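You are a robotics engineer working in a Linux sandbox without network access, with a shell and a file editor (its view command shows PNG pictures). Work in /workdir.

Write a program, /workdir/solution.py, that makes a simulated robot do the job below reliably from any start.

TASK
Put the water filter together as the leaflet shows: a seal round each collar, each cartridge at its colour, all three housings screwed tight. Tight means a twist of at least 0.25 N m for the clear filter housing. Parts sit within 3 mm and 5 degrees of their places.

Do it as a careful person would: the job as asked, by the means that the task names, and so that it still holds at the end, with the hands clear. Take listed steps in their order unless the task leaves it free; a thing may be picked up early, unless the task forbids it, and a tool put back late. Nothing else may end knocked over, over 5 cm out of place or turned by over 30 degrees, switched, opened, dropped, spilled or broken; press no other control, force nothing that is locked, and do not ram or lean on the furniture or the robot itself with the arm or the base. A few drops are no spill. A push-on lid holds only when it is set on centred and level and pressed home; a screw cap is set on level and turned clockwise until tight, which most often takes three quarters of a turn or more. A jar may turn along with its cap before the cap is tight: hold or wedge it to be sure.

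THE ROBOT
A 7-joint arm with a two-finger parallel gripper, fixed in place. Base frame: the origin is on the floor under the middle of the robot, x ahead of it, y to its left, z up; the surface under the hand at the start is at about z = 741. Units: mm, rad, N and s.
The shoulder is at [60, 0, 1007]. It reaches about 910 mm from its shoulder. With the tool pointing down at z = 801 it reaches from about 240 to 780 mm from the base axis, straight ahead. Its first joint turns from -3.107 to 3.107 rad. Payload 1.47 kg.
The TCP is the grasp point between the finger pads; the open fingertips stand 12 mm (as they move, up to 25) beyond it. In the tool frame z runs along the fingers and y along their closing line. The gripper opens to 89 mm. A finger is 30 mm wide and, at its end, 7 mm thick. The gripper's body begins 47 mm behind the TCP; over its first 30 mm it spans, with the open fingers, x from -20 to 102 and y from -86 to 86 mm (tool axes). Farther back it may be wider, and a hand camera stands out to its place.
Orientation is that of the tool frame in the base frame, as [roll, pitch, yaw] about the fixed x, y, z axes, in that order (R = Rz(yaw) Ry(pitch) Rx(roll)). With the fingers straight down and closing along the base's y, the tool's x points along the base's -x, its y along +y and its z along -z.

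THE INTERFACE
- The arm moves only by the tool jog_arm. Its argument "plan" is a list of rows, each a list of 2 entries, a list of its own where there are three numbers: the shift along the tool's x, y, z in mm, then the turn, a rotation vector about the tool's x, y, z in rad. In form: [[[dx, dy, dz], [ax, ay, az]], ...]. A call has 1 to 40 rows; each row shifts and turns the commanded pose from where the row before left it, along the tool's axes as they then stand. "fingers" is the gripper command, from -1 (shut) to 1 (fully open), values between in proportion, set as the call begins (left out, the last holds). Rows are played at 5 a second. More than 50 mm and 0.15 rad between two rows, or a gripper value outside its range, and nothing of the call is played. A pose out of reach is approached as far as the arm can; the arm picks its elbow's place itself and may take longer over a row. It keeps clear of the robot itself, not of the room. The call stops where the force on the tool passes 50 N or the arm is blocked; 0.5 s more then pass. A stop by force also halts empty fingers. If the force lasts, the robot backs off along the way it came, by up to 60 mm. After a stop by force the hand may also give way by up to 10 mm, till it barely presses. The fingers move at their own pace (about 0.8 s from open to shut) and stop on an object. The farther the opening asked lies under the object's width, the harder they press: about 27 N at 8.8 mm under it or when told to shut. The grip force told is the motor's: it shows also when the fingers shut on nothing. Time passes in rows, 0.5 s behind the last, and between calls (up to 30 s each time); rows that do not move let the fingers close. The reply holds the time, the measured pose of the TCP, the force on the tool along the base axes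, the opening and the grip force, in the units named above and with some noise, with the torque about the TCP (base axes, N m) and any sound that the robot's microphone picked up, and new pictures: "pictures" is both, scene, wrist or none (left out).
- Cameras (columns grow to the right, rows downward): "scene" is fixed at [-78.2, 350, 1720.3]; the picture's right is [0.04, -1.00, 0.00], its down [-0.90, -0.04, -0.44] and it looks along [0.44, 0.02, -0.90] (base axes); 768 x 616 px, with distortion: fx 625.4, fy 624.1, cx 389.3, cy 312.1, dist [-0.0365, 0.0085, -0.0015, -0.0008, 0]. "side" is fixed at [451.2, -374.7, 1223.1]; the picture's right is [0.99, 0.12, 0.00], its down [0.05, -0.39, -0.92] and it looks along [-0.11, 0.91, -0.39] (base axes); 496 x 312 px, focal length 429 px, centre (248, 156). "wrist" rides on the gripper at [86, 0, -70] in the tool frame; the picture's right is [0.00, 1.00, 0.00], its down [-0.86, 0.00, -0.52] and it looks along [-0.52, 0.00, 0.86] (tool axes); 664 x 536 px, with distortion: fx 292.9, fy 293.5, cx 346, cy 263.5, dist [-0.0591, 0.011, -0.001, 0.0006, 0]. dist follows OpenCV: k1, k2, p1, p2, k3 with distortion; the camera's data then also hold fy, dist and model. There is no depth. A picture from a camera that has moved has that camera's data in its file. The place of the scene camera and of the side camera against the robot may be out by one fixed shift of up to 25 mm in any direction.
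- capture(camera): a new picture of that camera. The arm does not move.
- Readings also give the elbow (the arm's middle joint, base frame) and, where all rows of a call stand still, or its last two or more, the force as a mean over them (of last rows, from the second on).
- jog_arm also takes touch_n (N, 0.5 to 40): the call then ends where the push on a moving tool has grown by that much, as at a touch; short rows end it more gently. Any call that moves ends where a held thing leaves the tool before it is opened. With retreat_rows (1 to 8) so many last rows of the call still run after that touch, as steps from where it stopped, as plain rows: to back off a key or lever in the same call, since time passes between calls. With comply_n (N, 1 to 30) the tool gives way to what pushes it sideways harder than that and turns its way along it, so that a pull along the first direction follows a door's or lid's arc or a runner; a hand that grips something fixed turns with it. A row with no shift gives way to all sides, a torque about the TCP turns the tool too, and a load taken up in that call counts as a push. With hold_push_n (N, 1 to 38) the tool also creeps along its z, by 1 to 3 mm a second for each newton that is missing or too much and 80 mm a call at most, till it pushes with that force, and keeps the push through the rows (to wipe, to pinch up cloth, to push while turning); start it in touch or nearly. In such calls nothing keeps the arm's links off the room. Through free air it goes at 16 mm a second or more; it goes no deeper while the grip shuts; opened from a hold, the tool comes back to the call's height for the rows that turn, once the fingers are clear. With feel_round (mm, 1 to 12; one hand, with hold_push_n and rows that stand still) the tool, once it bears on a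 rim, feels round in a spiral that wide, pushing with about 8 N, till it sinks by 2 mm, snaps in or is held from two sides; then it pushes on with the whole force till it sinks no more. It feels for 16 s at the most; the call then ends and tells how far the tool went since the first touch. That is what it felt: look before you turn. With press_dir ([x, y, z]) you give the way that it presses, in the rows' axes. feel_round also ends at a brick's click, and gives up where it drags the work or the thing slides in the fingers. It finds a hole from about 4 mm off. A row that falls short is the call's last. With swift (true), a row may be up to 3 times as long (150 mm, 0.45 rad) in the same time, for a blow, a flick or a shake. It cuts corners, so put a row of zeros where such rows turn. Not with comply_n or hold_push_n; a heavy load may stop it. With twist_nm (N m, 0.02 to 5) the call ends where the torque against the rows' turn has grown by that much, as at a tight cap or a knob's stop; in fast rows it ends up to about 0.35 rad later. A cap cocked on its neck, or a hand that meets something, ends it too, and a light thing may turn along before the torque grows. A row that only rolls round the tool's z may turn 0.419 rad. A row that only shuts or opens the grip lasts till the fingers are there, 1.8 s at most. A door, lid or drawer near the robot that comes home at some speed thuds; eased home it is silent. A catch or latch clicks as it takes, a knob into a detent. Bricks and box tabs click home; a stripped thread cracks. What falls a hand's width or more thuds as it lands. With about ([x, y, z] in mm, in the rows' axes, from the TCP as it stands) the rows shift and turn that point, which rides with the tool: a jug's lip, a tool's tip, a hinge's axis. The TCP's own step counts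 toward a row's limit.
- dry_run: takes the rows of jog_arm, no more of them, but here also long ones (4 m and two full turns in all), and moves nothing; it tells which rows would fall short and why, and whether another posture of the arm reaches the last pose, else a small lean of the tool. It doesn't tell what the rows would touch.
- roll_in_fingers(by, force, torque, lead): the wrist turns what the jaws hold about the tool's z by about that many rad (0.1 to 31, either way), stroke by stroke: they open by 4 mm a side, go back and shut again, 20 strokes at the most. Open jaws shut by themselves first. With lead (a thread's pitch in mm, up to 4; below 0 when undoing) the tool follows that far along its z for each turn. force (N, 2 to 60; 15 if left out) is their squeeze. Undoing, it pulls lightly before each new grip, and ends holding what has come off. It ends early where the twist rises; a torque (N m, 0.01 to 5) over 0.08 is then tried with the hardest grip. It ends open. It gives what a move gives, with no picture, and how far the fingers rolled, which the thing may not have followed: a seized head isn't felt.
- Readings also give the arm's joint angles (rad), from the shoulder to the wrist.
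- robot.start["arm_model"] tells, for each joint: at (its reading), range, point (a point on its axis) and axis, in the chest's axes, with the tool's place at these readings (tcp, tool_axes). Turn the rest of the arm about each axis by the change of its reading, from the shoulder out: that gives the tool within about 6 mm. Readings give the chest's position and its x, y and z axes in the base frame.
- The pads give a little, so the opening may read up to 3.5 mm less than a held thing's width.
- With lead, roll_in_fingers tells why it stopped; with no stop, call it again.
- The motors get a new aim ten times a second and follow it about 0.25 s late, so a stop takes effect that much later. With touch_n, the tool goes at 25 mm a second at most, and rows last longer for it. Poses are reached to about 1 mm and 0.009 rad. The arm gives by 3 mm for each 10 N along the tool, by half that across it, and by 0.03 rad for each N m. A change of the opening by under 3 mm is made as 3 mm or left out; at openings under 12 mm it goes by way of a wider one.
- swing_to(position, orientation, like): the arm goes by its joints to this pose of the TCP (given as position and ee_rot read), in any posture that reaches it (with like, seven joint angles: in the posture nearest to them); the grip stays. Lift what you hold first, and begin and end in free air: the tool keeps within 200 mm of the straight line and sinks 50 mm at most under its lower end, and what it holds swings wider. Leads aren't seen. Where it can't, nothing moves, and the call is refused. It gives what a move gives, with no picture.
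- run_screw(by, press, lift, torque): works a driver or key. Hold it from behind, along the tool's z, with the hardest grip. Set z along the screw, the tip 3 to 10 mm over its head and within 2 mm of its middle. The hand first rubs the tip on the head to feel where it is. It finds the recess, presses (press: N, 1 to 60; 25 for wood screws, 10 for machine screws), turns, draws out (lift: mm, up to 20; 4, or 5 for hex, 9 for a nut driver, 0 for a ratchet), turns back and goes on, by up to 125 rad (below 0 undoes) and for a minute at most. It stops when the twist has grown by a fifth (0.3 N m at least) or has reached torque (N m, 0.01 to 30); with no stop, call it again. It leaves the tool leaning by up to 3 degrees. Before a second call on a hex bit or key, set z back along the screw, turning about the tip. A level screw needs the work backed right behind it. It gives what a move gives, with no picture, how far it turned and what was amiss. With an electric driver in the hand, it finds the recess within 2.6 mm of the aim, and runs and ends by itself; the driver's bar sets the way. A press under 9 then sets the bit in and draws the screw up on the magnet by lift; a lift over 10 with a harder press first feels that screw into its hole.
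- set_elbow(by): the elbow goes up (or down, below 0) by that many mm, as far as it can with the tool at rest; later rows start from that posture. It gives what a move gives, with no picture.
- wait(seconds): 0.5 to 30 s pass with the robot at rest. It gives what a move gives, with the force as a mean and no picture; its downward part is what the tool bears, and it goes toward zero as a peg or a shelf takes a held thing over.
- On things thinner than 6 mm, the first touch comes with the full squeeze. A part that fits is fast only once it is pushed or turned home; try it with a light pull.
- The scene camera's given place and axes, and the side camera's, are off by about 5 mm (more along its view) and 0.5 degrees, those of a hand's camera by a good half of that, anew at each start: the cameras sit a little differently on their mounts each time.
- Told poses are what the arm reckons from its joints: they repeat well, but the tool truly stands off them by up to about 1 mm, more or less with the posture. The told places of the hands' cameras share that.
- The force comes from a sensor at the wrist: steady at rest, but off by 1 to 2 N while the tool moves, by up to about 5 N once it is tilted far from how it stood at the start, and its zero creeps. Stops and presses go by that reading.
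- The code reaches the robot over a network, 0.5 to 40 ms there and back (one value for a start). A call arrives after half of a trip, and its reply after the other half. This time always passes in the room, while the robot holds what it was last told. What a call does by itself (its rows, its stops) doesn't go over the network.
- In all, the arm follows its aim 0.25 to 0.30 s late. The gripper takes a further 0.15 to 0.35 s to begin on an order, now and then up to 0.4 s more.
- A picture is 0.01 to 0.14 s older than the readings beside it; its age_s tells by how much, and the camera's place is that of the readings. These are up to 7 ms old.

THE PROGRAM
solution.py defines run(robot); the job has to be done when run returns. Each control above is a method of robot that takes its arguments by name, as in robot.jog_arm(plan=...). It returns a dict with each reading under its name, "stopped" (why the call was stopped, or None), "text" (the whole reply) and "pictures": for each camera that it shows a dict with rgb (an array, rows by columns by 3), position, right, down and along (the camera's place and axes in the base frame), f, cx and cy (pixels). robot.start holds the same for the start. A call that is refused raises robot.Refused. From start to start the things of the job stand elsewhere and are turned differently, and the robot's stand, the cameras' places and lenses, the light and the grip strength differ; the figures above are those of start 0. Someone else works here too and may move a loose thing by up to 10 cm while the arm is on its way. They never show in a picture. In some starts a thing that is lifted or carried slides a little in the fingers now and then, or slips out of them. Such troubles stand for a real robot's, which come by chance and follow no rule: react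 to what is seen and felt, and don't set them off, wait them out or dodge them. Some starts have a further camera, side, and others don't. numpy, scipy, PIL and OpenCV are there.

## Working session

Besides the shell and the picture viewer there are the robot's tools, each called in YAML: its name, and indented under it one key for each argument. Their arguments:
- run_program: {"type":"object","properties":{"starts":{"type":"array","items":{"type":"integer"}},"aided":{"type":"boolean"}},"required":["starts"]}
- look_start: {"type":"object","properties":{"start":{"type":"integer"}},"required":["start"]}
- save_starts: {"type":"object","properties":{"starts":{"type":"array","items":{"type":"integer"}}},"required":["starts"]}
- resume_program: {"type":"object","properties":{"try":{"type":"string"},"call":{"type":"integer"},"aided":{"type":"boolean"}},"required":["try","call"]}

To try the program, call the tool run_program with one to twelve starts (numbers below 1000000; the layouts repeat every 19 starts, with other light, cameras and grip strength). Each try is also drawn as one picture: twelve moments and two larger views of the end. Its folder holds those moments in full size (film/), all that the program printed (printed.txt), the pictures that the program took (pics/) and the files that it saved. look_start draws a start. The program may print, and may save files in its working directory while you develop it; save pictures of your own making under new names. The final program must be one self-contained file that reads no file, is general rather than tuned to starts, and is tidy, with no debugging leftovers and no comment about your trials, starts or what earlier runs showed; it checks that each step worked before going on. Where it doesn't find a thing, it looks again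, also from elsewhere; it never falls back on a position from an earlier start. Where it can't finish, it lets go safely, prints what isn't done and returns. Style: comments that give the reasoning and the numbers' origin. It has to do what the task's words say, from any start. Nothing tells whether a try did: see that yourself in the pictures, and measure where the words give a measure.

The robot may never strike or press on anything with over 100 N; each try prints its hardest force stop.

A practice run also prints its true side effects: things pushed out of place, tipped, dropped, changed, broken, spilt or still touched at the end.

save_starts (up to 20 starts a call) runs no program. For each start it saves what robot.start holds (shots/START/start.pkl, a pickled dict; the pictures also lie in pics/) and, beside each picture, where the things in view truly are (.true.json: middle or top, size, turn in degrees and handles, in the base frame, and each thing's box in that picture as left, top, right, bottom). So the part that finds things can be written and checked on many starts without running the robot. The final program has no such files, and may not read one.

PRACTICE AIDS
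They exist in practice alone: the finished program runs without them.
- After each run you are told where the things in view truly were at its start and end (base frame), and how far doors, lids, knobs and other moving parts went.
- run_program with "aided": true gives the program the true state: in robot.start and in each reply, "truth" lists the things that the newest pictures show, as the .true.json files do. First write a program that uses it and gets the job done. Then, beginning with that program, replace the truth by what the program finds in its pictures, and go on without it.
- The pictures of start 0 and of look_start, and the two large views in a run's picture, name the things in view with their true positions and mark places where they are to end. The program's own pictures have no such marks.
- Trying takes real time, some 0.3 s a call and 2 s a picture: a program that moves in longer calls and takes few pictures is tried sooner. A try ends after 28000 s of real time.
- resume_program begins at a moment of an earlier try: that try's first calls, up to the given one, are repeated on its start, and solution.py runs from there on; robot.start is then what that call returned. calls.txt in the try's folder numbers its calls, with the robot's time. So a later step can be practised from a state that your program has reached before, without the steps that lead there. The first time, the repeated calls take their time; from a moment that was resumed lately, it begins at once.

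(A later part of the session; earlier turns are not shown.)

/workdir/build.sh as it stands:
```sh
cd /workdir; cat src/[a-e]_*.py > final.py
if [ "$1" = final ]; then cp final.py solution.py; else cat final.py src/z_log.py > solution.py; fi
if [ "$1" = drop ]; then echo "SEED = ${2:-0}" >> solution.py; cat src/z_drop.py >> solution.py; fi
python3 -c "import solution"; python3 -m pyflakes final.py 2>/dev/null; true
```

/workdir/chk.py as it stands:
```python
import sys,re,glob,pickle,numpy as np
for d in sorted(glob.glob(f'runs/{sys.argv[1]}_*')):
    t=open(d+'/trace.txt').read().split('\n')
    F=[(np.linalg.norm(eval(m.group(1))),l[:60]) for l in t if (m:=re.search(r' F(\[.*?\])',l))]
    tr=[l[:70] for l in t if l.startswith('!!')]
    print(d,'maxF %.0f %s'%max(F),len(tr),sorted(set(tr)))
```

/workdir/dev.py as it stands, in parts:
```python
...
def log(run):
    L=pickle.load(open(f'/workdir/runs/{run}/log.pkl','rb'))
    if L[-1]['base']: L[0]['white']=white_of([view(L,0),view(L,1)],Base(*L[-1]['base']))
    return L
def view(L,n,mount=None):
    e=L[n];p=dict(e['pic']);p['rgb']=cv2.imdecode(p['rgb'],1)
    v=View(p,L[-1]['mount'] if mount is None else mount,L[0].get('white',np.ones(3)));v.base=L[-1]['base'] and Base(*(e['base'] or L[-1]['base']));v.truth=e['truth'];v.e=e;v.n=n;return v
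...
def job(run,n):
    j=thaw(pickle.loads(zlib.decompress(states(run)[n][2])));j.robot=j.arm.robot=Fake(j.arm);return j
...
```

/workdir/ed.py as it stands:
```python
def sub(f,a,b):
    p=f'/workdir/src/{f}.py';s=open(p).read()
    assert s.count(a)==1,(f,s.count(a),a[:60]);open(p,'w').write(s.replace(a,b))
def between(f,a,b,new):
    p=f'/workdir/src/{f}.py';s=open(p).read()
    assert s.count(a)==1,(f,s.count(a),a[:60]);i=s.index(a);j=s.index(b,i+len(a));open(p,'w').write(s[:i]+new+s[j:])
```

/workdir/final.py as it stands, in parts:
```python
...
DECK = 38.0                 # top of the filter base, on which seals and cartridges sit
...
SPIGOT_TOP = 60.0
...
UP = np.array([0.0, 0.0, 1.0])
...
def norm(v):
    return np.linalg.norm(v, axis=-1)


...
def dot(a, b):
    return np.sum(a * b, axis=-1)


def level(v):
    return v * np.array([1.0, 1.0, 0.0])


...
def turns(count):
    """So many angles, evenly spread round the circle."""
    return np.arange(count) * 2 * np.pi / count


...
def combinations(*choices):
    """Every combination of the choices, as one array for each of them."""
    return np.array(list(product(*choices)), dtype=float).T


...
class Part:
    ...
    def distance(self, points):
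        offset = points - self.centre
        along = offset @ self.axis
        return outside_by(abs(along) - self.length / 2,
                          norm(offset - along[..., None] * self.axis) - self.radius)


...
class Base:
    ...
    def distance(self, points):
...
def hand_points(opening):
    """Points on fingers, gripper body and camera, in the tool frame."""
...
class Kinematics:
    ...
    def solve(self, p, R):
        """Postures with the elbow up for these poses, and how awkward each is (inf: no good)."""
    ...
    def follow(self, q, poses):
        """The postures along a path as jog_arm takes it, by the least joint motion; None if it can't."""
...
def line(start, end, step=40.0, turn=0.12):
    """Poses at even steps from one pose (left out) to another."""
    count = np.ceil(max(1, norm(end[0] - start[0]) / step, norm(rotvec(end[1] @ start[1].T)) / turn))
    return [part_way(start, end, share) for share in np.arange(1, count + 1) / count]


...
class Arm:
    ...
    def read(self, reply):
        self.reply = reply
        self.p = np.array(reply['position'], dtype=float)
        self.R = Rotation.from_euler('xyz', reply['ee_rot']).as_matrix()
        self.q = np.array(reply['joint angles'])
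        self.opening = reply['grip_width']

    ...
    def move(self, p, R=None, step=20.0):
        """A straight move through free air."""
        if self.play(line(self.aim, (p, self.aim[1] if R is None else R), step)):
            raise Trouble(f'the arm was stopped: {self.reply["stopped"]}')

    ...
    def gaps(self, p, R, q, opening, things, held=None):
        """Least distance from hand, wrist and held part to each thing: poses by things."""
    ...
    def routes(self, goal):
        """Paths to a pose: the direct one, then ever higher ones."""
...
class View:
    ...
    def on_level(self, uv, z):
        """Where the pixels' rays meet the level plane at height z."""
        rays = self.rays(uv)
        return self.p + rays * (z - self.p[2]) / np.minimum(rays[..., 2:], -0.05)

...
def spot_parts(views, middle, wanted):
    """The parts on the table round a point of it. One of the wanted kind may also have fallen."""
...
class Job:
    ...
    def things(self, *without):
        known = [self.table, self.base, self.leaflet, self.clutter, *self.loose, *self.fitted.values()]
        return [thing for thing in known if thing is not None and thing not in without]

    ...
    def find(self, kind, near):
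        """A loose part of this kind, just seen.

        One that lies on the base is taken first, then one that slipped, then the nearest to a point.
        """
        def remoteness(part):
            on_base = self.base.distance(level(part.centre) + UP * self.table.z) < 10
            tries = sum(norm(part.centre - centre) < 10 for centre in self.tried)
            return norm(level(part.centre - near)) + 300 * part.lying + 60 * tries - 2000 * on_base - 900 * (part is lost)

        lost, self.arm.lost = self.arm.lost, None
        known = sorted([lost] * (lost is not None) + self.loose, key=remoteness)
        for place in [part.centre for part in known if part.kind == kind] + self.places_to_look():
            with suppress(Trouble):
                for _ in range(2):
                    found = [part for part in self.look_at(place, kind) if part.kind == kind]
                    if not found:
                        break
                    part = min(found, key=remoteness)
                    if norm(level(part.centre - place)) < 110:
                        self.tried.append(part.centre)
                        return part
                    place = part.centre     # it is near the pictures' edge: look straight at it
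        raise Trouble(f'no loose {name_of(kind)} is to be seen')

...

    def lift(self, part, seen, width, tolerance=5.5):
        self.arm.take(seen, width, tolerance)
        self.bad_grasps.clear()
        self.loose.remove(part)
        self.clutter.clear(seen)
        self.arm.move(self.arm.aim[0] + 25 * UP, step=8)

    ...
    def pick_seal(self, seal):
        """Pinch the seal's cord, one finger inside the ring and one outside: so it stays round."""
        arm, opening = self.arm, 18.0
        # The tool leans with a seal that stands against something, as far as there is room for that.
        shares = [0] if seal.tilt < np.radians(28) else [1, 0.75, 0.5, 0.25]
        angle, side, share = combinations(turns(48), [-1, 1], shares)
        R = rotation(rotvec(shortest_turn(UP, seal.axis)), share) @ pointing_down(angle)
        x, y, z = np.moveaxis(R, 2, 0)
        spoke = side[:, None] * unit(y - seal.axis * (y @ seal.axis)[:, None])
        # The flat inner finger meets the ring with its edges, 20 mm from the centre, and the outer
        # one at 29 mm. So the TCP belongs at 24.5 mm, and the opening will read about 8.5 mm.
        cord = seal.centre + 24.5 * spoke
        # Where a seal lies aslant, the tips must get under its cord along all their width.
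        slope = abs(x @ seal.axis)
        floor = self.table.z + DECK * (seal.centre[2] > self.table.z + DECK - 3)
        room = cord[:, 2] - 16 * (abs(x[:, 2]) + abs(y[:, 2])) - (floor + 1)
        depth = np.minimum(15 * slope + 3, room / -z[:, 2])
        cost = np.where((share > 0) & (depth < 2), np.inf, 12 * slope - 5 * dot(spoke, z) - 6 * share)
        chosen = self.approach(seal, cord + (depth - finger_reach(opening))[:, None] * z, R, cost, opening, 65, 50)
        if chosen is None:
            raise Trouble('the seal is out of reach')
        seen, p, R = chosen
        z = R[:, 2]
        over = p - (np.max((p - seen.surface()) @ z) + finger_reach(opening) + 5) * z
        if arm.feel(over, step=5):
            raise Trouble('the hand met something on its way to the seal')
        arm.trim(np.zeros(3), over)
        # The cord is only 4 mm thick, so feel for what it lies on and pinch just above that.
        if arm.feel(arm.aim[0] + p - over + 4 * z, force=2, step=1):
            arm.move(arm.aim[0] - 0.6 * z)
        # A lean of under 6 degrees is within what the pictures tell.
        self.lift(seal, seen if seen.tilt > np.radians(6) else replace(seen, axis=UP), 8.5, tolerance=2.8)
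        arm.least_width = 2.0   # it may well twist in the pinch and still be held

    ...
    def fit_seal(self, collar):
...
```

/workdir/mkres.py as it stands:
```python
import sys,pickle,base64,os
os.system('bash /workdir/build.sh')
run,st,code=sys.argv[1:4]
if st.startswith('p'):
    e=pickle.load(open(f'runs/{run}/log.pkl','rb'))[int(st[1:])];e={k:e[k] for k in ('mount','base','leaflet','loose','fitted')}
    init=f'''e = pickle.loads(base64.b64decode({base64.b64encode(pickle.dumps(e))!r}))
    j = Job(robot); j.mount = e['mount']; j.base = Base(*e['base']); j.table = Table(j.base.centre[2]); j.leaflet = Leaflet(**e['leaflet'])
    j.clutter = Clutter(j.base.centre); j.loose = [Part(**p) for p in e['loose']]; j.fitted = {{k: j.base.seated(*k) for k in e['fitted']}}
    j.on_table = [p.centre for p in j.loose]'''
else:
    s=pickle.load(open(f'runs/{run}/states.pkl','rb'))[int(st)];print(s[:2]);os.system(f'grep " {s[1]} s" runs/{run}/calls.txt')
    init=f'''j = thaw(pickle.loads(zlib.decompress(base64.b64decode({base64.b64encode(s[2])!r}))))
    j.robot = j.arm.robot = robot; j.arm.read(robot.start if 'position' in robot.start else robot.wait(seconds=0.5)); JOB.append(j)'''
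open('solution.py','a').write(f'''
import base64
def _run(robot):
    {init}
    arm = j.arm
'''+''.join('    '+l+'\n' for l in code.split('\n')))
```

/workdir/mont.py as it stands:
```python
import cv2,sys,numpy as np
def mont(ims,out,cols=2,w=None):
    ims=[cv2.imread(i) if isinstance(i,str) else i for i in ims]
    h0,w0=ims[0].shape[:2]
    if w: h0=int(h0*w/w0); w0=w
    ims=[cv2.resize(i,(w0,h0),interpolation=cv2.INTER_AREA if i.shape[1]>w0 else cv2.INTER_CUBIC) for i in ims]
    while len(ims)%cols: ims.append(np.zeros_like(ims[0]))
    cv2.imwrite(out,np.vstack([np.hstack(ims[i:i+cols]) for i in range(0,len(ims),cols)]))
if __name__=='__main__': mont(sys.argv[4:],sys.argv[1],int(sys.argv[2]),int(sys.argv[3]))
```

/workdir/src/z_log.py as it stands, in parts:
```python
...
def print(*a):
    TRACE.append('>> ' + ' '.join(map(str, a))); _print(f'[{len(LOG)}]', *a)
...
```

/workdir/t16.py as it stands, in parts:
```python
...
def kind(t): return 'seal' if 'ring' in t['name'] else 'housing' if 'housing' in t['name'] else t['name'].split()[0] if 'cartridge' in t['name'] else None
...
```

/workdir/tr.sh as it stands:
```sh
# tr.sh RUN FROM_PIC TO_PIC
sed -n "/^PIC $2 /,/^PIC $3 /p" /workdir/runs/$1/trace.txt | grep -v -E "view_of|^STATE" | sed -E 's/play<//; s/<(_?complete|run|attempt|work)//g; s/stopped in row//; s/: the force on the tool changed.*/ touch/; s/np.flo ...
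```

run_program:
  starts: [20,22,24,26]
  aided: true

```text
start 20: the program ran to its end; ended at 412 s after 255 calls; force stops 0; side effects: none; picture: runs/047_start20/film.png
truly, at the start (base frame, mm): water filter base middle [508.0, 231.0, 808.0], turned 138.0 degrees; red seal ring middle [353.0, 170.0, 759.0], turned -53.0 degrees; white filter cartridge middle [655.0, 10.0, 800.0], turned 133.0 degrees; red seal ring middle [405.0, 102.0, 759.0], turned -53.0 degrees; black filter cartridge middle [542.0, -72.0, 800.0], turned -33.0 degrees; red seal ring middle [456.0, 35.0, 759.0], turned -53.0 degrees; orange filter cartridge middle [738.0, 88.0, 800.0], turned 94.0 degrees; clear filter housing middle [193.0, 313.0, 774.0], turned 11.0 degrees; clear filter housing middle [275.0, 387.0, 774.0], turned -30.0 degrees; clear filter housing middle [380.0, 593.0, 774.0], turned -106.0 degrees; seal rest middle [405.0, 102.0, 751.0], turned -53.0 degrees
truly, at the end (base frame, mm): water filter base middle [516.0, 245.0, 808.0], turned 144.0 degrees; red seal ring middle [353.0, 170.0, 759.0], turned -53.0 degrees; white filter cartridge middle [655.0, 10.0, 800.0], turned 133.0 degrees; red seal ring middle [405.0, 102.0, 759.0], turned -53.0 degrees; black filter cartridge middle [542.0, -72.0, 800.0], turned -33.0 degrees; red seal ring middle [544.0, 156.0, 773.0], turned -44.0 degrees; orange filter cartridge middle [738.0, 88.0, 800.0], turned 94.0 degrees; clear filter housing middle [193.0, 313.0, 774.0], turned 11.0 degrees; clear filter housing middle [275.0, 387.0, 774.0], turned -30.0 degrees; clear filter housing middle [380.0, 593.0, 774.0], turned -106.0 degrees; water filter leaflet middle [635.0, 401.0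, 878.0], turned -52.0 degrees; seal rest middle [405.0, 102.0, 751.0], turned -53.0 degrees
[100] 5 [(69, (33, 0)), (94, (36, 77))] Counter({' seal: the seal left the fingers.': 3, ' seal: no loose seal is to be seen.': 2, 'r base has been moved.': 1})
[100] twists []

start 22: the program ran to its end; ended at 248 s after 155 calls; force stops 0; side effects: none; picture: runs/047_start22/film.png
truly, at the start (base frame, mm): water filter base middle [582.0, 339.0, 793.0], turned -42.0 degrees; red seal ring middle [398.0, 312.0, 744.0], turned -41.0 degrees; white filter cartridge middle [728.0, 98.0, 785.0], turned -151.0 degrees; red seal ring middle [462.0, 256.0, 744.0], turned -41.0 degrees; black filter cartridge middle [647.0, 85.0, 785.0], turned -148.0 degrees; red seal ring middle [526.0, 200.0, 744.0], turned -41.0 degrees; orange filter cartridge middle [820.0, 161.0, 785.0], turned -93.0 degrees; clear filter housing middle [331.0, 431.0, 759.0], turned 42.0 degrees; clear filter housing middle [342.0, 564.0, 759.0], turned 150.0 degrees; clear filter housing middle [453.0, 663.0, 759.0], turned -18.0 degrees; seal rest middle [462.0, 256.0, 736.0], turned -41.0 degrees
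truly, at the end (base frame, mm): water filter base middle [582.0, 339.0, 793.0], turned -42.0 degrees; red seal ring middle [501.0, 411.0, 770.0], turned -39.0 degrees; white filter cartridge middle [728.0, 98.0, 785.0], turned -151.0 degrees; red seal ring middle [565.0, 353.0, 770.0], turned -44.0 degrees; black filter cartridge middle [647.0, 85.0, 785.0], turned -148.0 degrees; red seal ring middle [629.0, 298.0, 770.0], turned -44.0 degrees; orange filter cartridge middle [820.0, 161.0, 785.0], turned -93.0 degrees; clear filter housing middle [331.0, 431.0, 759.0], turned 42.0 degrees; clear filter housing middle [342.0, 564.0, 759.0], turned 150.0 degrees; clear filter housing middle [453.0, 663.0, 759.0], turned -18.0 degrees; seal rest middle [462.0, 256.0, 736.0], turned -41.0 degrees; water filter leaflet middle [754.0, 522.0, 863.0], turned -51.0 degrees
[42] 4 [(94, (9, 21)), (96, (9, 0)), (94, (9, 0))] Counter({' seal: the seal left the fingers.': 3, ' the seal does not sit right.': 1})
[42] twists []

start 24: the program ran to its end; ended at 892 s after 540 calls; force stops 0; side effects: none; picture: runs/047_start24/film.png
truly, at the start (base frame, mm): water filter base middle [394.0, 398.0, 801.0], turned -48.0 degrees; red seal ring middle [274.0, 329.0, 752.0], turned -41.0 degrees; white filter cartridge middle [557.0, 213.0, 793.0], turned -51.0 degrees; red seal ring middle [338.0, 273.0, 752.0], turned -41.0 degrees; black filter cartridge middle [457.0, 95.0, 793.0], turned -72.0 degrees; red seal ring middle [402.0, 218.0, 752.0], turned -41.0 degrees; orange filter cartridge middle [664.0, 259.0, 793.0], turned -134.0 degrees; clear filter housing middle [95.0, 483.0, 767.0], turned 123.0 degrees; clear filter housing middle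 [213.0, 603.0, 767.0], turned -12.0 degrees; clear filter housing middle [231.0, 743.0, 767.0], turned -155.0 degrees; seal rest middle [338.0, 273.0, 744.0], turned -41.0 degrees; water filter leaflet middle [562.0, 592.0, 870.0], turned -40.0 degrees
truly, at the end (base frame, mm): water filter base middle [394.0, 398.0, 801.0], turned -48.0 degrees; red seal ring middle [322.0, 477.0, 778.0], turned -42.0 degrees; white filter cartridge middle [557.0, 213.0, 793.0], turned -51.0 degrees; red seal ring middle [380.0, 415.0, 778.0], turned -97.0 degrees; black filter cartridge middle [457.0, 95.0, 793.0], turned -72.0 degrees; red seal ring middle [437.0, 352.0, 778.0], turned -27.0 degrees; orange filter cartridge middle [664.0, 259.0, 793.0], turned -134.0 degrees; clear filter housing middle [95.0, 483.0, 767.0], turned 123.0 degrees; clear filter housing middle [213.0, 603.0, 767.0], turned -12.0 degrees; clear filter housing middle [231.0, 743.0, 767.0], turned -155.0 degrees; seal rest middle [338.0, 273.0, 744.0], turned -41.0 degrees; water filter leaflet middle [562.0, 592.0, 870.0], turned -40.0 degrees
[138] 23 [(95, (21, 24)), (53, (34, 0)), (50, (17, 17)), (73, (34, 0)), (77, (19, 21)), (59, (47, 0)), (95, (18, 27)), (81, (7, 21)), (95, (5, 22))] Counter({' seal: the seal left the fingers.': 9, ' seal: the seal is out of reach.': 5, ' seal: the fingers shut to 0.0 mm on the seal, not to 8.5 mm.': 4, ' the seal does not sit right.': 2, ' seal: the fingers shut to 4.0 mm on the seal, not to 8.5 mm.': 1, ' seal: the hand met something on its way to the seal.': 1})
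[138] twists []

start 26: the program ran to its end; ended at 475 s after 276 calls; force stops 0; side effects: none; picture: runs/047_start26/film.png
truly, at the start (base frame, mm): water filter base middle [516.0, -265.0, 810.0], turned -101.0 degrees; red seal ring middle [296.0, -140.0, 761.0], turned -95.0 degrees; white filter cartridge middle [297.0, -442.0, 802.0], turned 53.0 degrees; red seal ring middle [289.0, -225.0, 761.0], turned -95.0 degrees; black filter cartridge middle [343.0, -550.0, 802.0], turned -140.0 degrees; red seal ring middle [281.0, -309.0, 761.0], turned -95.0 degrees; orange filter cartridge middle [549.0, -545.0, 802.0], turned 21.0 degrees; clear filter housing middle [353.0, 91.0, 776.0], turned 40.0 degrees; clear filter housing middle [455.0, 36.0, 776.0], turned -163.0 degrees; clear filter housing middle [597.0, -13.0, 776.0], turned 14.0 degrees; seal rest middle [289.0, -225.0, 753.0], turned -95.0 degrees
truly, at the end (base frame, mm): water filter base middle [516.0, -265.0, 810.0], turned -101.0 degrees; red seal ring middle [536.0, -158.0, 787.0], turned -105.0 degrees; white filter cartridge middle [297.0, -442.0, 802.0], turned 53.0 degrees; red seal ring middle [521.0, -243.0, 787.0], turned -104.0 degrees; black filter cartridge middle [343.0, -550.0, 802.0], turned -140.0 degrees; red seal ring middle [505.0, -326.0, 787.0], turned -69.0 degrees; orange filter cartridge middle [549.0, -545.0, 802.0], turned 21.0 degrees; clear filter housing middle [353.0, 91.0, 776.0], turned 40.0 degrees; clear filter housing middle [455.0, 36.0, 776.0], turned -163.0 degrees; clear filter housing middle [597.0, -13.0, 776.0], turned 14.0 degrees; water filter leaflet middle [703.0, -286.0, 880.0], turned -99.0 degrees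; seal rest middle [289.0, -225.0, 753.0], turned -95.0 degrees
[67] 9 [(58, (29, 0)), (55, (37, 0)), (73,), (94, (12, 158)), (94, (10, 16))] Counter({' seal: the seal left the fingers.': 6, ' the seal does not sit right.': 2})
[67] twists []
```

```bash
cd /workdir && grep -v "view_of<\|'view_of'" runs/047_start20/trace.txt | sed -E 's/ q\[[^]]*\]//; s/<_run<run//; s/play<_play2<//; s/<fit_seal(<attempt)?(<_complete)?//; s/stopped in row //' | cut -c1-135 | awk '/STATE 4/{f=1} f' | head -32; python3 - <<'E'
from dev import *
L=log('047_start20')
b=None
for i,e in enumerate(L):
    if e['base'] and (b is None or norm(e['base'][0]-b)>.5): b=e['base'][0]; print(i,b,np.degrees(e['base'][1]))
E
```

```text
STATE 4
151.8 travel<go_best<view_of n3 {} p[ 595.    90.8 1094.5] e[ 0.1 -0.   0.1] F[-0.1, 0.0, 0.2] T0.0 w88.8  
153.2 travel<go_best<view_of n4 {} p[ 556.4  219.5 1094. ] e[ 0.7 -1.  -0.4] F[-0.1, -1.0, 0.1] T0.02 w88.8  
161.6 travel<go_best<approach n24 {} p[499.1 117.8 836.2] e[-0.1  0.2 -0.3] F[0.2, 0.0, 0.2] T0.0 w88.8  
PIC 29 ['approach', 'pick_seal', 'fit_seal', 'attempt']
163.8 set_opening<approach<pick_seal n2 {'fingers': -0.5955056179775281} p[498.8 118.2 836.2] e[-0.4  0.5 -0.1] F[0.0, 0.2, 0.0] T0.0 w
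164.5 move<approach<pick_seal n1 {} p[499.8 117.2 838.5] e[-0.   0.1  0.3] F[-0.2, 0.1, 0.1] T-0.01 w18.0  
167.4 feel<pick_seal n12 {'touch_n': 4.0} p[499.9 117.  780. ] e[ 0.1 -0.1 -0.6] F[-0.3, 0.3, 0.2] T0.0 w18.0  
170.8 feel<pick_seal n12 {'touch_n': 2} p[499.5 117.7 770.2] e[-0.3  0.6  1. ] F[-0.2, 0.1, 0.1] T0.0 w18.0  12: the force on the tool 
171.5 move<pick_seal n1 {} p[499.5 117.8 770.2] e[ 0.   0.1 -0.6] F[-0.1, 0.1, 0.1] T0.0 w18.0  
173.1 set_opening<take<lift<pick_seal n2 {'fingers': -1.0} p[499.3 117.7 770.5] e[-0.2  0.  -0.3] F[-0.2, 0.2, 0.2] T0.0 w7.5  
175.1 move<lift<pick_seal n4 {} p[500.  116.6 795.4] e[ 0.5 -1.1 -0.4] F[-0.1, 0.3, -0.1] T-0.01 w7.5  
176.3 travel<go_best<carry_to_collar n3 {} p[498.8 116.7 861.7] e[-0.7 -1.  -0.8] F[-0.3, 0.4, -0.5] T-0.01 w7.5  
177.5 travel<go_best<carry_to_collar n3 {'fingers': -0.7} p[565.1 152.4 861.9] e[-0.   0.1 -0.6] F[-0.2, 0.3, -0.1] T-0.01 w13.5  
181.7 set_opening<_play2<travel<go_best<carry_to_collar n2 {'fingers': -1.0} p[565.3 151.9 861.9] e[ 0.2 -0.4 -0.6] F[-0.3, 0.3, 0.0] T
!! ('the seal left the fingers',)
STATE 5
>> Collar 1, seal: the seal left the fingers.
183.1 set_opening<release<recover<attempt<_complete n2 {'fingers': -0.6404494382022472} p[565.3 151.9 861.9] e[0. 0. 0.] F[-0.4, 0.3, 0
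186.0 back_off<recover<attempt n12 {'touch_n': 10} p[565.  151.5 921.7] e[-0.2 -0.5 -0.2] F[-0.2, 0.1, 0.2] T0.0 w16.0  
192.3 travel<go_best<view_of n19 {} p[582.7 136.1 961.3] e[ 0.8 -0.4 -0.5] F[0.1, 0.2, 0.1] T0.0 w88.5  
194.0 travel<go_best<view_of n5 {} p[557.9 206.8 961.9] e[-0.3 -0.2  0.1] F[0.0, -0.4, 0.1] T0.01 w88.5  
inspect 0 seal None
STATE 6
195.3 travel<go_best<view_of n3 {} p[ 549.8  231.3 1094.2] e[ 0.1 -0.5 -0.2] F[0.3, 0.2, -0.4] T-0.01 w88.5  
197.4 travel<go_best<view_of n4 {} p[ 591.6  103.6 1095.1] e[-0.3  0.6  0.7] F[-0.3, 0.3, -0.1] T-0.01 w88.5  
201.8 travel<go_best<view_of n3 {} p[ 464.9   48.1 1091.8] e[ 0.8 -0.8  0.3] F[-0.3, 0.5, -0.4] T0.0 w88.5  
203.2 travel<go_best<view_of n4 {} p[ 426.1  178.3 1091.7] e[ 0.4 -0.5  0.2] F[-0.4, 0.2, 0.0] T0.01 w88.5  
206.4 travel<go_best<view_of n2 {} p[ 424.4  178.9 1091.7] e[0.1 0.1 0.2] F[-0.4, 0.3, 0.0] T0.01 w88.5  
207.9 travel<go_best<view_of n4 {} p[ 463.7   49.2 1091.4] e[ 0.9  0.3 -0.1] F[-0.1, 0.5, -0.5] T0.0 w88.5  
212.3 travel<go_best<view_of n4 {} p[ 553.    87.3 1093.8] e[-1.  -0.5 -0.6] F[0.3, 0.2, -0.3] T0.0 w88.5  
213.9 travel<go_best<view_of n4 {} p[ 511.8  216.6 1094.1] e[-0.7 -0.2 -0.3] F[-0.2, -0.2, -0.2] T0.01 w88.5  
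2 [524.91 218.41 744.82] 138.2822546249174
9 [523.59 216.08 744.95] 138.29127397218113
25 [533.23 232.   744.95] 144.4763661468588
```

```bash
cd /workdir && grep -v "view_of\|^PIC" runs/047_start20/trace.txt | sed -E 's/ q\[[^]]*\]//; s/<_run<run//; s/play<_play2<//; s/<fit_seal(<attempt)?(<_complete)?//; s/stopped in row //' | awk '/STATE 0/{f=1} /STATE 4/{f=0} f' | awk '{print}' | grep -E "^(>>|!!|STATE)" | paste -s | cut -c1-400; grep -E "^(!!)" runs/047_start20/trace.txt | sort | uniq -c; python3 chk.py 047 | cut -c1-90; python3 - <<'E'
from dev import *
L=log('047_start20')
print([(i,e['by'][3][:4]) for i,e in enumerate(L)][30:42])
for n in (32,34,36):
    vs=[view(L,n),view(L,n+1)]
    mid=vs[0].on_level(vs[0].middle+[0,-80],745.)
    print(n,mid,[(p.kind[0],p.centre.round(),round(np.degrees(p.tilt)),round(float(p.score),2)) for p in spot_parts(vs,mid,'seal') if p.kind=='seal'])
E
python3 dev.py 3 500 047_start20 22 32 33
```

```text
STATE 0	!! ('the seal left the fingers',)	STATE 1	>> Collar 1, seal: the seal left the fingers.	STATE 2	!! ('the seal left the fingers',)	STATE 3	>> Collar 1, seal: the seal left the fingers.	>> The filter base has been moved.
      2 !! ('no loose seal is to be seen',)
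      3 !! ('the seal left the fingers',)
runs/047_start20 maxF 1 408.6 set_opening<release<recover<attempt<_complete n2 {'fin 5 ["!
runs/047_start22 maxF 1 67.1 play<_play2<travel<go_best<view_of n6 {} p[ 701.2  109. 3 ["!
runs/047_start24 maxF 5 191.3 set_opening<take<lift<pick_seal<fit_seal n2 {'fingers' 20 ["
runs/047_start26 maxF 2 322.1 play<_play2<feel<settle_seal<fit_seal n25 {'touch_n':  6 ["!
[(30, '_ins'), (31, '_ins'), (32, 'find'), (33, 'find'), (34, 'find'), (35, 'find'), (36, 'find'), (37, 'find'), (38, 'find'), (39, 'find'), (40, 'find'), (41, 'find')]
32 [565.69 159.52 745.  ] [('s', array([403., 102., 759.]), 2, 1.0), ('s', array([351., 169., 757.]), 4, 1.0)]
34 [375.38 106.99 745.  ] [('s', array([404., 103., 760.]), 2, 1.0), ('s', array([352., 170., 760.]), 2, 1.0), ('s', array([543., 156., 775.]), 78, 0.83)]
36 [381.42  86.13 745.  ] [('s', array([403., 102., 759.]), 2, 1.0), ('s', array([352., 170., 759.]), 2, 1.0), ('s', array([543., 155., 775.]), 78, 0.83)]
```

View /workdir/v/a.png

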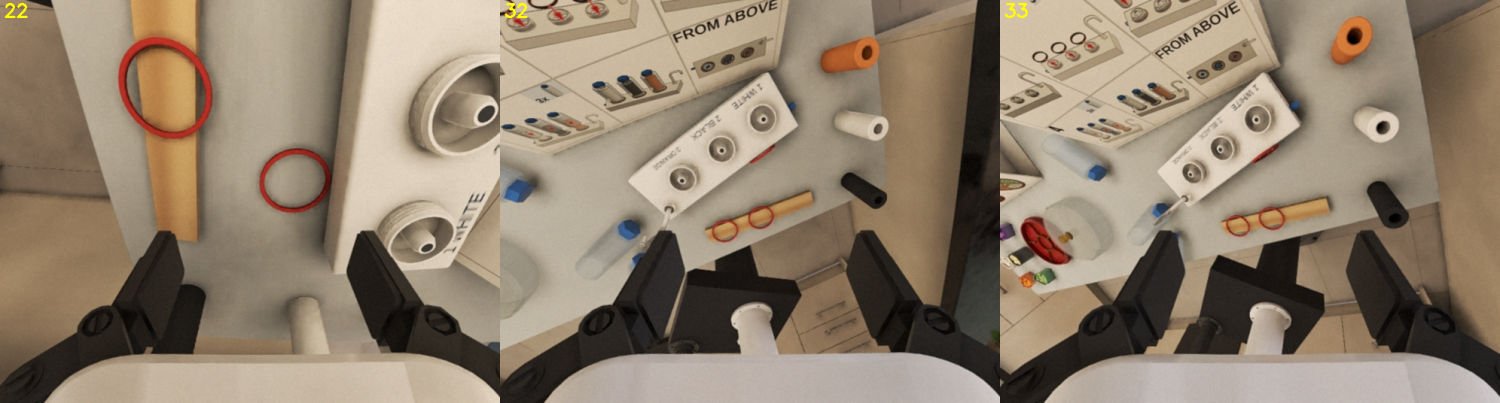

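```bash
cd /workdir && python3 - <<'E'
from ed import *
sub('e_job', '''                for _ in range(2):
                    found = [part''','''                for last in (False, False, True):
                    found = [part''')
sub('e_job', '''                    if norm(level(part.centre - place)) < 110:
''','''                    on_edge = kind == 'seal' and part.lying     # from straight above it would be a mere line
                    if last or on_edge or norm(level(part.centre - place)) < 110:
''')
E
cat > tr2.sh <<'E'
grep -v "^PIC.*view_of" runs/$1/trace.txt | sed -E 's/ q\[[^]]*\]//; s/<_run<run//; s/play<(_play2<)?//; s/<fit_seal(<attempt)?(<_complete)?//; s/stopped in row //; s/ \{[^}]*\}//; s/ T[-0-9.]+//; s/ e\[[^]]*\]//; s/ +/ /g' | awk "/STATE $2\$/{f=1} /STATE $3\$/{f=0} f" | cut -c1-${4:-110}
E
bash tr2.sh 047_start20 2 4; python3 mkres.py 047_start20 6 "work(j, (0, 'seal'), 5)"
```

```text
STATE 2
106.8 travel<go_best<view_of n3 p[ 545.2 74.8 1094.9] F[-0.1, 0.1, 0.1] w88.8 
108.3 travel<go_best<view_of n4 p[ 507.1 205.6 1094.2] F[-0.3, 0.1, 0.2] w88.8 
117.9 travel<go_best<approach n23 p[497.3 96.2 837.2] F[-0.5, 0.1, 0.4] w88.8 
PIC 22 ['approach', 'pick_seal', 'fit_seal', 'attempt']
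120.1 set_opening<approach<pick_seal n2 p[497.3 96.2 837.1] F[-0.4, 0.1, 0.1] w18.0 
120.9 move<approach<pick_seal n1 p[497.1 96.3 836.2] F[-0.3, 0.1, 0.2] w18.0 
123.6 feel<pick_seal n11 p[497.2 96.2 780.8] F[-0.1, 0.0, 0.1] w18.0 
124.3 move<trim<pick_seal n1 p[497.2 97.4 781.9] F[-0.1, 0.1, 0.1] w18.0 
125.0 move<trim<pick_seal n1 p[497.3 96.3 780.9] F[-0.3, 0.0, 0.0] w18.0 
125.8 move<trim<pick_seal n1 p[497.2 97.5 781.9] F[-0.4, -0.2, 0.3] w18.0 
129.5 feel<pick_seal n15 p[498.1 97.9 770.4] F[-0.5, 0.0, 0.5] w18.0 15: the force on the tool changed by as m
130.2 move<pick_seal n1 p[498.1 96.6 770.1] F[-0.5, 0.1, -0.1] w18.0 
131.7 set_opening<take<lift<pick_seal n2 p[498.1 96.7 771.1] F[-0.4, 0.3, 0.0] w8.5 
133.0 move<lift<pick_seal n4 p[497.7 96.6 795.6] F[-0.5, 0.0, -0.2] w8.5 
134.4 travel<go_best<carry_to_collar n4 p[568.7 141.2 861.3] F[0.1, -0.1, -0.4] w0.0 4: the held thing left th
!! ('the seal left the fingers',)
STATE 3
>> Collar 1, seal: the seal left the fingers.
135.7 set_opening<release<recover<attempt<_complete n2 p[568.7 141.2 861.4] F[-0.4, 0.1, 0.3] w16.0 
138.6 back_off<recover<attempt n12 p[568.3 141.2 921.8] F[-0.2, 0.0, -0.2] w16.0 
140.4 set_opening<view_of<stereo<inspect<_inspect n2 p[568.3 141.1 921.1] F[-0.3, -0.1, -0.2] w88.8 
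144.6 travel<go_best<view_of n18 p[564.7 113.8 961.9] F[0.0, 0.1, 0.2] w88.8 
146.2 travel<go_best<view_of n5 p[544.6 185.1 962.2] F[0.1, -0.3, 0.2] w88.8 
>> The filter base has been moved.
147.9 travel<go_best<view_of n2 p[557.6 208.4 962. ] F[-0.2, 0.1, 0.3] w88.8 
150.3 travel<go_best<view_of n5 p[581.5 137.2 961.4] F[0.2, 0.0, -0.1] w88.8 
inspect 0 seal None
116 194.0 s jog_arm
117 194.0 s capture
((0, 'seal'), 194.0)
```

```bash
cd /workdir && python3 - <<'E'
from ed import *
sub('e_job', '''    def lift(self, part, seen, width, tolerance=5.5):''','''    def lift(self, part, seen, width, tolerance=5.5, rise=25.0):''')
sub('e_job', '''self.arm.move(self.arm.aim[0] + 25 * UP, step=8)''','''self.arm.move(self.arm.aim[0] + rise * UP, step=8)''')
sub('e_job', '''R, cost, opening, 65, 50)''','''R, cost, opening, 65, 58)''')
sub('e_job', '''        # A lean of under 6 degrees is within what the pictures tell.
        self.lift(seal, seen if seen.tilt > np.radians(6) else replace(seen, axis=UP), 8.5, tolerance=2.8)
''','''        if seen.tilt < np.radians(6):       # that is within what the pictures tell
            seen = replace(seen, axis=UP)
        # It may lie right beside the base, so it goes straight up until it is over the spigots.
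        self.lift(seal, seen, 8.5, tolerance=2.8, rise=max(25, self.table.z + SPIGOT_TOP - seen.centre[2]))
''')
E
python3 mkres.py 047_start20 6 "work(j, (0, 'seal'), 5)"; grep -E "^(>>|STATE)" runs/047_start24/trace.txt | sed 's/>> Collar//; s/the seal//; s/seal://; s/STATE //; s/the fingers//; s/on , not to 8.5 mm//' | paste -s -d' ' | cut -c1-900; python3 - <<'E'
from dev import *
L=log('047_start24')
t=open('runs/047_start24/trace.txt').read().split('\n')
print([(next(int(x.split()[1]) for x in t[:i][::-1] if x.startswith('PIC')),l[9:26]) for i,l in enumerate(t) if l.startswith('!!') and 'left' not in l])
E
```

```text
116 194.0 s jog_arm
117 194.0 s capture
((0, 'seal'), 194.0)
0 1 2  2,   left . 3 4  2,   shut to 4.0 mm . 5 6  2,   shut to 0.0 mm . 7 8  2,   is out of reach. 9 10  2,   is out of reach. 11 12  2,   is out of reach. 13 14  2,   is out of reach. 15 16  2,   is out of reach. 17 18  2,   left . 19 20  2,  the hand met something on its way to . 21 22  2,   left . 23 24  2,   left . 25 26  2,   left . 27 28  2,   left . 29 30  2,   left . 31 32  2,   shut to 0.0 mm . 33 34  2,   shut to 0.0 mm . 35 36  2,   shut to 0.0 mm . 37 38  2,   left .  2:  does not sit right. 39 40 41  3,   left .  3:  does not sit right. 42 >> 23 [(95, (21, 24)), (53, (34, 0)), (50, (17, 17)), (73, (34, 0)), (77, (19, 21)), (59, (47, 0)), (95, (18, 27)), (81, (7, 21)), (95, (5, 22))] Counter({'   left .': 9, ' seal: the seal is out of reach.': 5, ' seal: the fingers shut to 0.0 mm on the seal, not to 8.5 mm.': 4, ' the seal does not sit right.': 2, ' seal: the fingers shut t
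[(30, 'fingers shut to 4'), (35, 'fingers shut to 0'), (45, 'seal is out of re'), (49, 'seal is out of re'), (53, 'seal is out of re'), (57, 'seal is out of re'), (61, 'seal is out of re'), (71, 'hand met somethin'), (101, 'fingers shut to 0'), (106, 'fingers shut to 0'), (111, 'fingers shut to 0')]
```

resume_program:
  try: "047_start20"
  call: 117
  aided: true

```text
start 20: the program ran to its end; ended at 247 s after 31 calls; force stops 0; side effects: none; picture: runs/048_start20/film.png
truly, at the start (base frame, mm): water filter base middle [508.0, 231.0, 808.0], turned 138.0 degrees; red seal ring middle [353.0, 170.0, 759.0], turned -53.0 degrees; white filter cartridge middle [655.0, 10.0, 800.0], turned 133.0 degrees; red seal ring middle [405.0, 102.0, 759.0], turned -53.0 degrees; black filter cartridge middle [542.0, -72.0, 800.0], turned -33.0 degrees; red seal ring middle [456.0, 35.0, 759.0], turned -53.0 degrees; orange filter cartridge middle [738.0, 88.0, 800.0], turned 94.0 degrees; clear filter housing middle [193.0, 313.0, 774.0], turned 11.0 degrees; clear filter housing middle [275.0, 387.0, 774.0], turned -30.0 degrees; clear filter housing middle [380.0, 593.0, 774.0], turned -106.0 degrees; seal rest middle [405.0, 102.0, 751.0], turned -53.0 degrees
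truly, at the end (base frame, mm): water filter base middle [516.0, 245.0, 808.0], turned 144.0 degrees; red seal ring middle [353.0, 170.0, 759.0], turned -53.0 degrees; white filter cartridge middle [655.0, 10.0, 800.0], turned 133.0 degrees; red seal ring middle [405.0, 102.0, 759.0], turned -53.0 degrees; black filter cartridge middle [542.0, -72.0, 800.0], turned -33.0 degrees; red seal ring middle [603.0, 183.0, 785.0], turned 16.0 degrees; orange filter cartridge middle [738.0, 88.0, 800.0], turned 94.0 degrees; clear filter housing middle [193.0, 313.0, 774.0], turned 11.0 degrees; clear filter housing middle [275.0, 387.0, 774.0], turned -30.0 degrees; clear filter housing middle [380.0, 593.0, 774.0], turned -106.0 degrees; seal rest middle [405.0, 102.0, 751.0], turned -53.0 degrees; water filter leaflet middle [635.0, 401.0, 878.0], turned -52.0 degrees
[8] twists []
```

```bash
cd /workdir && python3 dev.py 3 430 047_start24 29 34 45 70 100 105; python3 - <<'E'
from dev import *
L=log('047_start24')
b=Base(*L[-1]['base'])
for n in (29,34,45,65,70,100,105,110):
    e=L[n]
    T=[(((np.array(t['centre'])-b.centre)@b.axes).round(),round(t['tilt'])) for t in e['truth'] if 'ring' in t['name']]
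    S=[(((p['centre']-b.centre)@b.axes).round(),(p['axis']@b.axes).round(1)) for p in e['loose'] if p['kind']=='seal']
    print(n,[t for t in T if abs(t[0][1])<100 and t[1]>3 or 45<abs(t[0][1])<100],[s for s in S if abs(s[0][1])<100])
E
```

```text
29 [(array([  5., -29.,  50.]), 24)] []
34 [(array([  3., -35.,  47.]), 23)] [(array([  6., -30.,  49.]), array([ 0. , -0.4,  0.9]))]
45 [(array([ -4., -59.,  27.]), 68)] [(array([ -4., -59.,  27.]), array([ 0. , -0.9,  0.4]))]
65 [(array([ -4., -59.,  27.]), 68)] [(array([ -3., -59.,  26.]), array([ 0. , -0.9,  0.4]))]
70 [(array([ 35., -82.,   2.]), 0)] []
100 [(array([  7., -45.,  44.]), 27)] []
105 [(array([  8., -45.,  44.]), 27)] [(array([  8., -46.,  43.]), array([ 0. , -0.4,  0.9]))]
110 [(array([  7., -46.,  43.]), 27)] [(array([  8., -46.,  42.]), array([ 0. , -0.4,  0.9]))]
```

View /workdir/v/a.png

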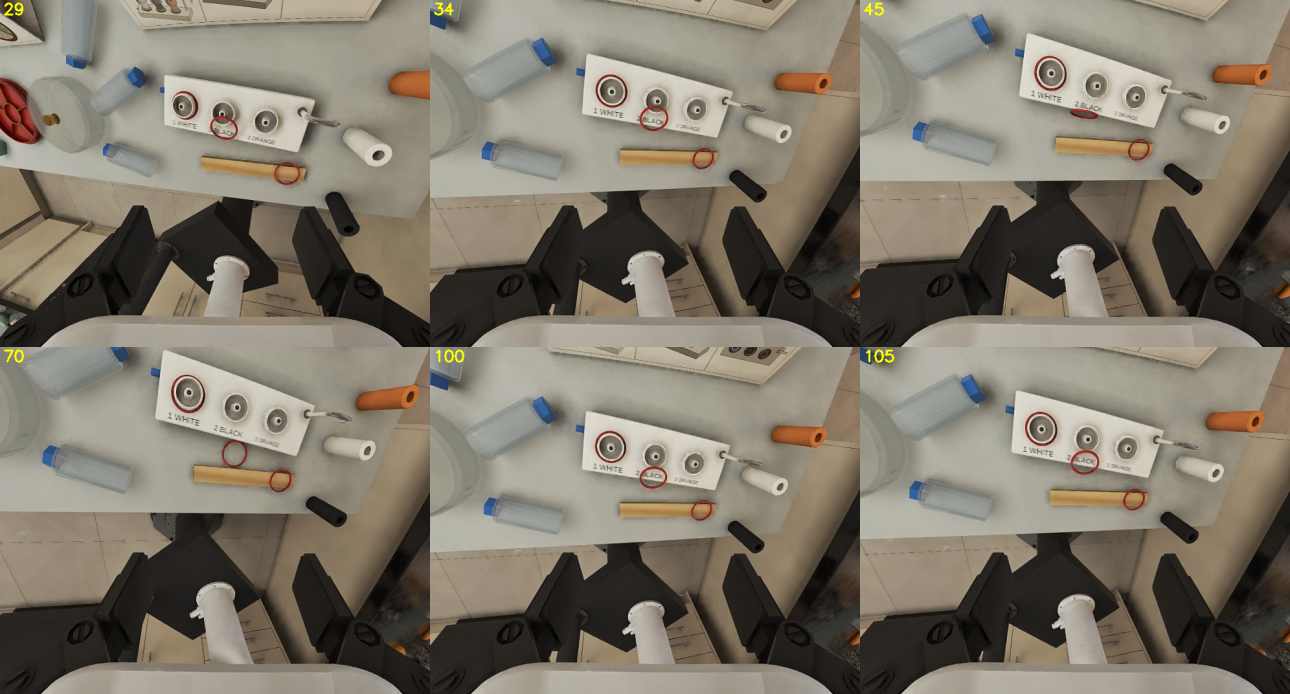

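```bash
cd /workdir && bash tr2.sh 047_start24 20 21 100 | tail -5; cat > t34.py <<'E'
from dev import *
class Done(Exception): pass
def stop(*a,**k): raise Done
for run,st in zip(sys.argv[1::2],sys.argv[2::2]):
    j=job(run,int(st)); j.picture=stop; j.bad_grasps=[]; b=j.base
    seal=min((p for p in j.loose if p.kind=='seal'),key=lambda p:b.distance(p.centre))
    rk=j.arm.rank; gb=j.arm.go_best
    def rank(stations,cost,opening,things):
        w=rk(stations,cost,opening,things)
        print(' finite',np.isfinite(cost).sum(),'ranked',len(w),'each',[(type(t).__name__[:3],len(rk(stations,cost,opening,[t]))) for t in things[:3]]); return w
    def go(stations,cost,*a,**k):
        w=gb(stations,cost,*a,**k)
        if w is not None: p,R=stations[3][0][w],stations[3][1][w]; print(' tip',(p+26*R[:,2]-b.centre)@b.axes,'y',R[:,1]@b.axes,'z',R[:,2]@b.axes,round(cost[w],1))
        return w
    j.arm.rank=rank; j.arm.go_best=go
    print(run,st,(seal.centre-b.centre)@b.axes,round(np.degrees(seal.tilt)))
    try: j.pick_seal(seal)
    except Done: pass
    except Trouble as t: print(' ',t)
E
python3 t34.py 047_start24 9 047_start24 11
```

```text
410.1 back_off<recover<attempt n12 p[325.2 317.3 835.2] F[0.2, -0.1, -0.3] w33.7 
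411.9 set_opening<view_of<stereo<inspect<_inspect n2 p[325.3 317.2 835.3] F[0.1, 0.0, -0.3] w88.9 
416.3 travel<go_best<view_of n19 p[388.8 364.5 955. ] F[-0.1, -0.2, -0.7] w88.9 
418.4 travel<go_best<view_of n7 p[329.2 410.6 954.8] F[0.6, 0.0, 0.5] w88.9 
inspect 1 seal None
047_start24 9 [ -4.83 -59.21  28.74] 68
 finite 278 ranked 0 each [('Tab', 31), ('Bas', 26), ('Lea', 47)]
  the seal is out of reach
047_start24 11 [ -4.46 -59.28  28.  ] 68
 finite 270 ranked 0 each [('Tab', 32), ('Bas', 21), ('Lea', 47)]
  the seal is out of reach
```

```bash
cd /workdir && bash tr2.sh 047_start24 19 20 100 | tail -5; cat > t35.py <<'E'
from dev import *
import re
t=open('runs/047_start24/trace.txt').read().split('\n')
j=job('047_start24',20);a=j.arm;b=j.base
P=a.p+hand_points(a.opening)@a.R.T;d=b.distance(P)
print('tip',(a.p+26*a.R[:,2]-b.centre)@b.axes,'y',a.R[:,1]@b.axes,'gap',d.min(),hand_points(a.opening)[d.argmin()])
print([(type(t).__name__,round(t.distance(P).min())) for t in j.things() if t.distance(P).min()<30])
E
python3 t35.py
```

```text
PIC 71 ['approach', 'pick_seal', 'fit_seal', 'attempt']
401.8 set_opening<approach<pick_seal n2 p[324.6 316.2 828.4] F[0.1, 0.0, 0.0] w17.6 
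402.6 move<approach<pick_seal n1 p[325.1 316.9 829.5] F[0.1, 0.0, -0.2] w17.6 
405.8 feel<pick_seal n12 p[325. 317.2 774.9] F[0.3, -0.1, 0.6] w17.6 12: the force on the tool chang
!! ('the hand met something on its way to the seal',)
tip [  35.69 -105.57   11.27] y [ 0.05 -1.   -0.  ] gap 24.93199701697633 [ 15.  -40.8 -22.5]
[('Table', 12), ('Base', 25), ('Clutter', 2), ('Part', 8)]
```

```bash
cd /workdir && python3 - <<'E'
from ed import *
sub('e_job', '''shares = [0] if seal.tilt < np.radians(28) else [1, 0.75, 0.5, 0.25]
        angle, side, share = combinations(turns(48), [-1, 1], shares)''','''shares = [0] if seal.tilt < np.radians(28) else [1, 0.85, 0.7, 0.6, 0.5, 0.42, 0.34, 0.26]
        angle, side, share = combinations(turns(48), [-1, 1], shares)''')
sub('e_job', '''        floor = self.table.z + DECK * (seal.centre[2] > self.table.z + DECK - 3)
''','''        over_deck = np.any([self.base.distance(level(cord + way * spoke) + UP * self.table.z) < 1
                            for way in (-16, 16)], axis=0)
        floor = self.table.z + DECK * (over_deck & (seal.centre[2] > self.table.z + DECK - 3))
''')
sub('e_job', '''        cost = np.where((share > 0) & (depth < 2), np.inf, 12 * slope - 5 * dot(spoke, z) - 6 * share)
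''','''        cost = 12 * slope - 5 * dot(spoke, z) - 6 * share + 3 * np.maximum(0, -depth)
        cost[(share > 0) & (depth < 2)] = np.inf
''')
E
python3 t34.py 047_start24 9 047_start24 11 047_start24 4 047_start24 6 047_start24 32 047_start24 34
```

```text
047_start24 9 [ -4.83 -59.21  28.74] 68
 finite 558 ranked 12 each [('Tab', 49), ('Bas', 44), ('Lea', 66)]
  the seal is out of reach
047_start24 11 [ -4.46 -59.28  28.  ] 68
 finite 546 ranked 12 each [('Tab', 50), ('Bas', 38), ('Lea', 68)]
  the seal is out of reach
047_start24 4 [  5.8  -29.74  49.3 ] 24
 finite 96 ranked 30 each [('Tab', 88), ('Bas', 30), ('Lea', 88)]
 tip [  7.07 -52.17  38.5 ] y [ 0.05 -1.    0.  ] z [ 0.  0. -1.] -1.8
047_start24 6 [  3.23 -35.67  47.3 ] 23
 finite 96 ranked 39 each [('Tab', 88), ('Bas', 39), ('Lea', 88)]
 tip [ 14.42 -55.74  38.5 ] y [ 0.43 -0.9   0.  ] z [ 0.  0. -1.] 0.9
047_start24 32 [  7.59 -45.88  42.63] 26
 finite 96 ranked 54 each [('Tab', 88), ('Bas', 54), ('Lea', 88)]
 tip [ 30.9  -52.55  38.5 ] y [ 0.94 -0.34  0.  ] z [ 0.  0. -1.] 4.3
047_start24 34 [  7.62 -45.98  41.91] 26
 finite 96 ranked 54 each [('Tab', 88), ('Bas', 54), ('Lea', 88)]
 tip [ 31.66 -50.15  38.5 ] y [ 0.98 -0.21  0.  ] z [ 0.  0. -1.] 4.7
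```

```bash
cd /workdir && python3 - <<'E'
from ed import *
sub('e_job', '''        shares = [0] if seal.tilt < np.radians(28) else [1, 0.85, 0.7, 0.6, 0.5, 0.42, 0.34, 0.26]
''','''        shares = [0] if seal.tilt < np.radians(28) else []
        if seal.tilt > np.radians(15):
            shares += [1, 0.85, 0.7, 0.6, 0.5, 0.42, 0.34, 0.26]
''')
sub('e_job', '''- 6 * share + 3 * np.maximum(0, -depth)''','''+ 6 * ((1 - share) * seal.tilt) ** 2 + 3 * np.maximum(0, -depth)''')
E
python3 t34.py 047_start24 4 047_start24 6 047_start24 32 047_start24 34 | grep -v finite; cat > t36.py <<'E'
from dev import *
class Done(Exception): pass
def stop(*a,**k): raise Done
j=job('047_start24',9);a=j.arm;b=j.base;j.picture=stop
seal=min((p for p in j.loose if p.kind=='seal'),key=lambda p:b.distance(p.centre))
n=[0]
def travel(goal,things,then,margin,over):
    if margin==8 and n[0]<3:
        n[0]+=1;onward=[goal]
        for pose in then: onward+=line(onward[-1],pose)
        q=a.kinematics.solve(goal[0][None],goal[1][None])[0]
        print(q,a.gaps(goal[0][None],goal[1][None],q,a.opening,things).round()[0,:4],[a.kinematics.follow(a.q,p+onward) is not None for p in a.routes(goal)])
    return False
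a.travel=travel
try: j.pick_seal(seal)
except Trouble: pass
E
python3 t36.py
```

```text
047_start24 4 [  5.8  -29.74  49.3 ] 24
 tip [  7.07 -52.17  38.5 ] y [ 0.05 -1.    0.  ] z [ 0.  0. -1.] -0.8
047_start24 6 [  3.23 -35.67  47.3 ] 23
 tip [ 14.42 -55.74  38.5 ] y [ 0.43 -0.9   0.  ] z [ 0.  0. -1.] 1.9
047_start24 32 [  7.59 -45.88  42.63] 26
 tip [ 30.99 -38.7   42.33] y [0.95 0.3  0.06] z [-0.    0.19 -0.98] 3.8
047_start24 34 [  7.62 -45.98  41.91] 26
 tip [ 31.02 -38.93  42.3 ] y [0.95 0.3  0.06] z [-0.    0.19 -0.98] 3.8
[[ 1.08 -0.12  0.    2.82 -2.64  0.61 -1.86]] [ 47.  87. 267.   2.] [True, True]
[[ 1.08 -0.12  0.    2.82 -2.64  0.61  1.28]] [ 47.  87. 267.   2.] [True, True]
[[ 1.07 -0.12  0.    2.82 -2.65  0.61 -1.72]] [ 46.  86. 268.   2.] [True, True]
```

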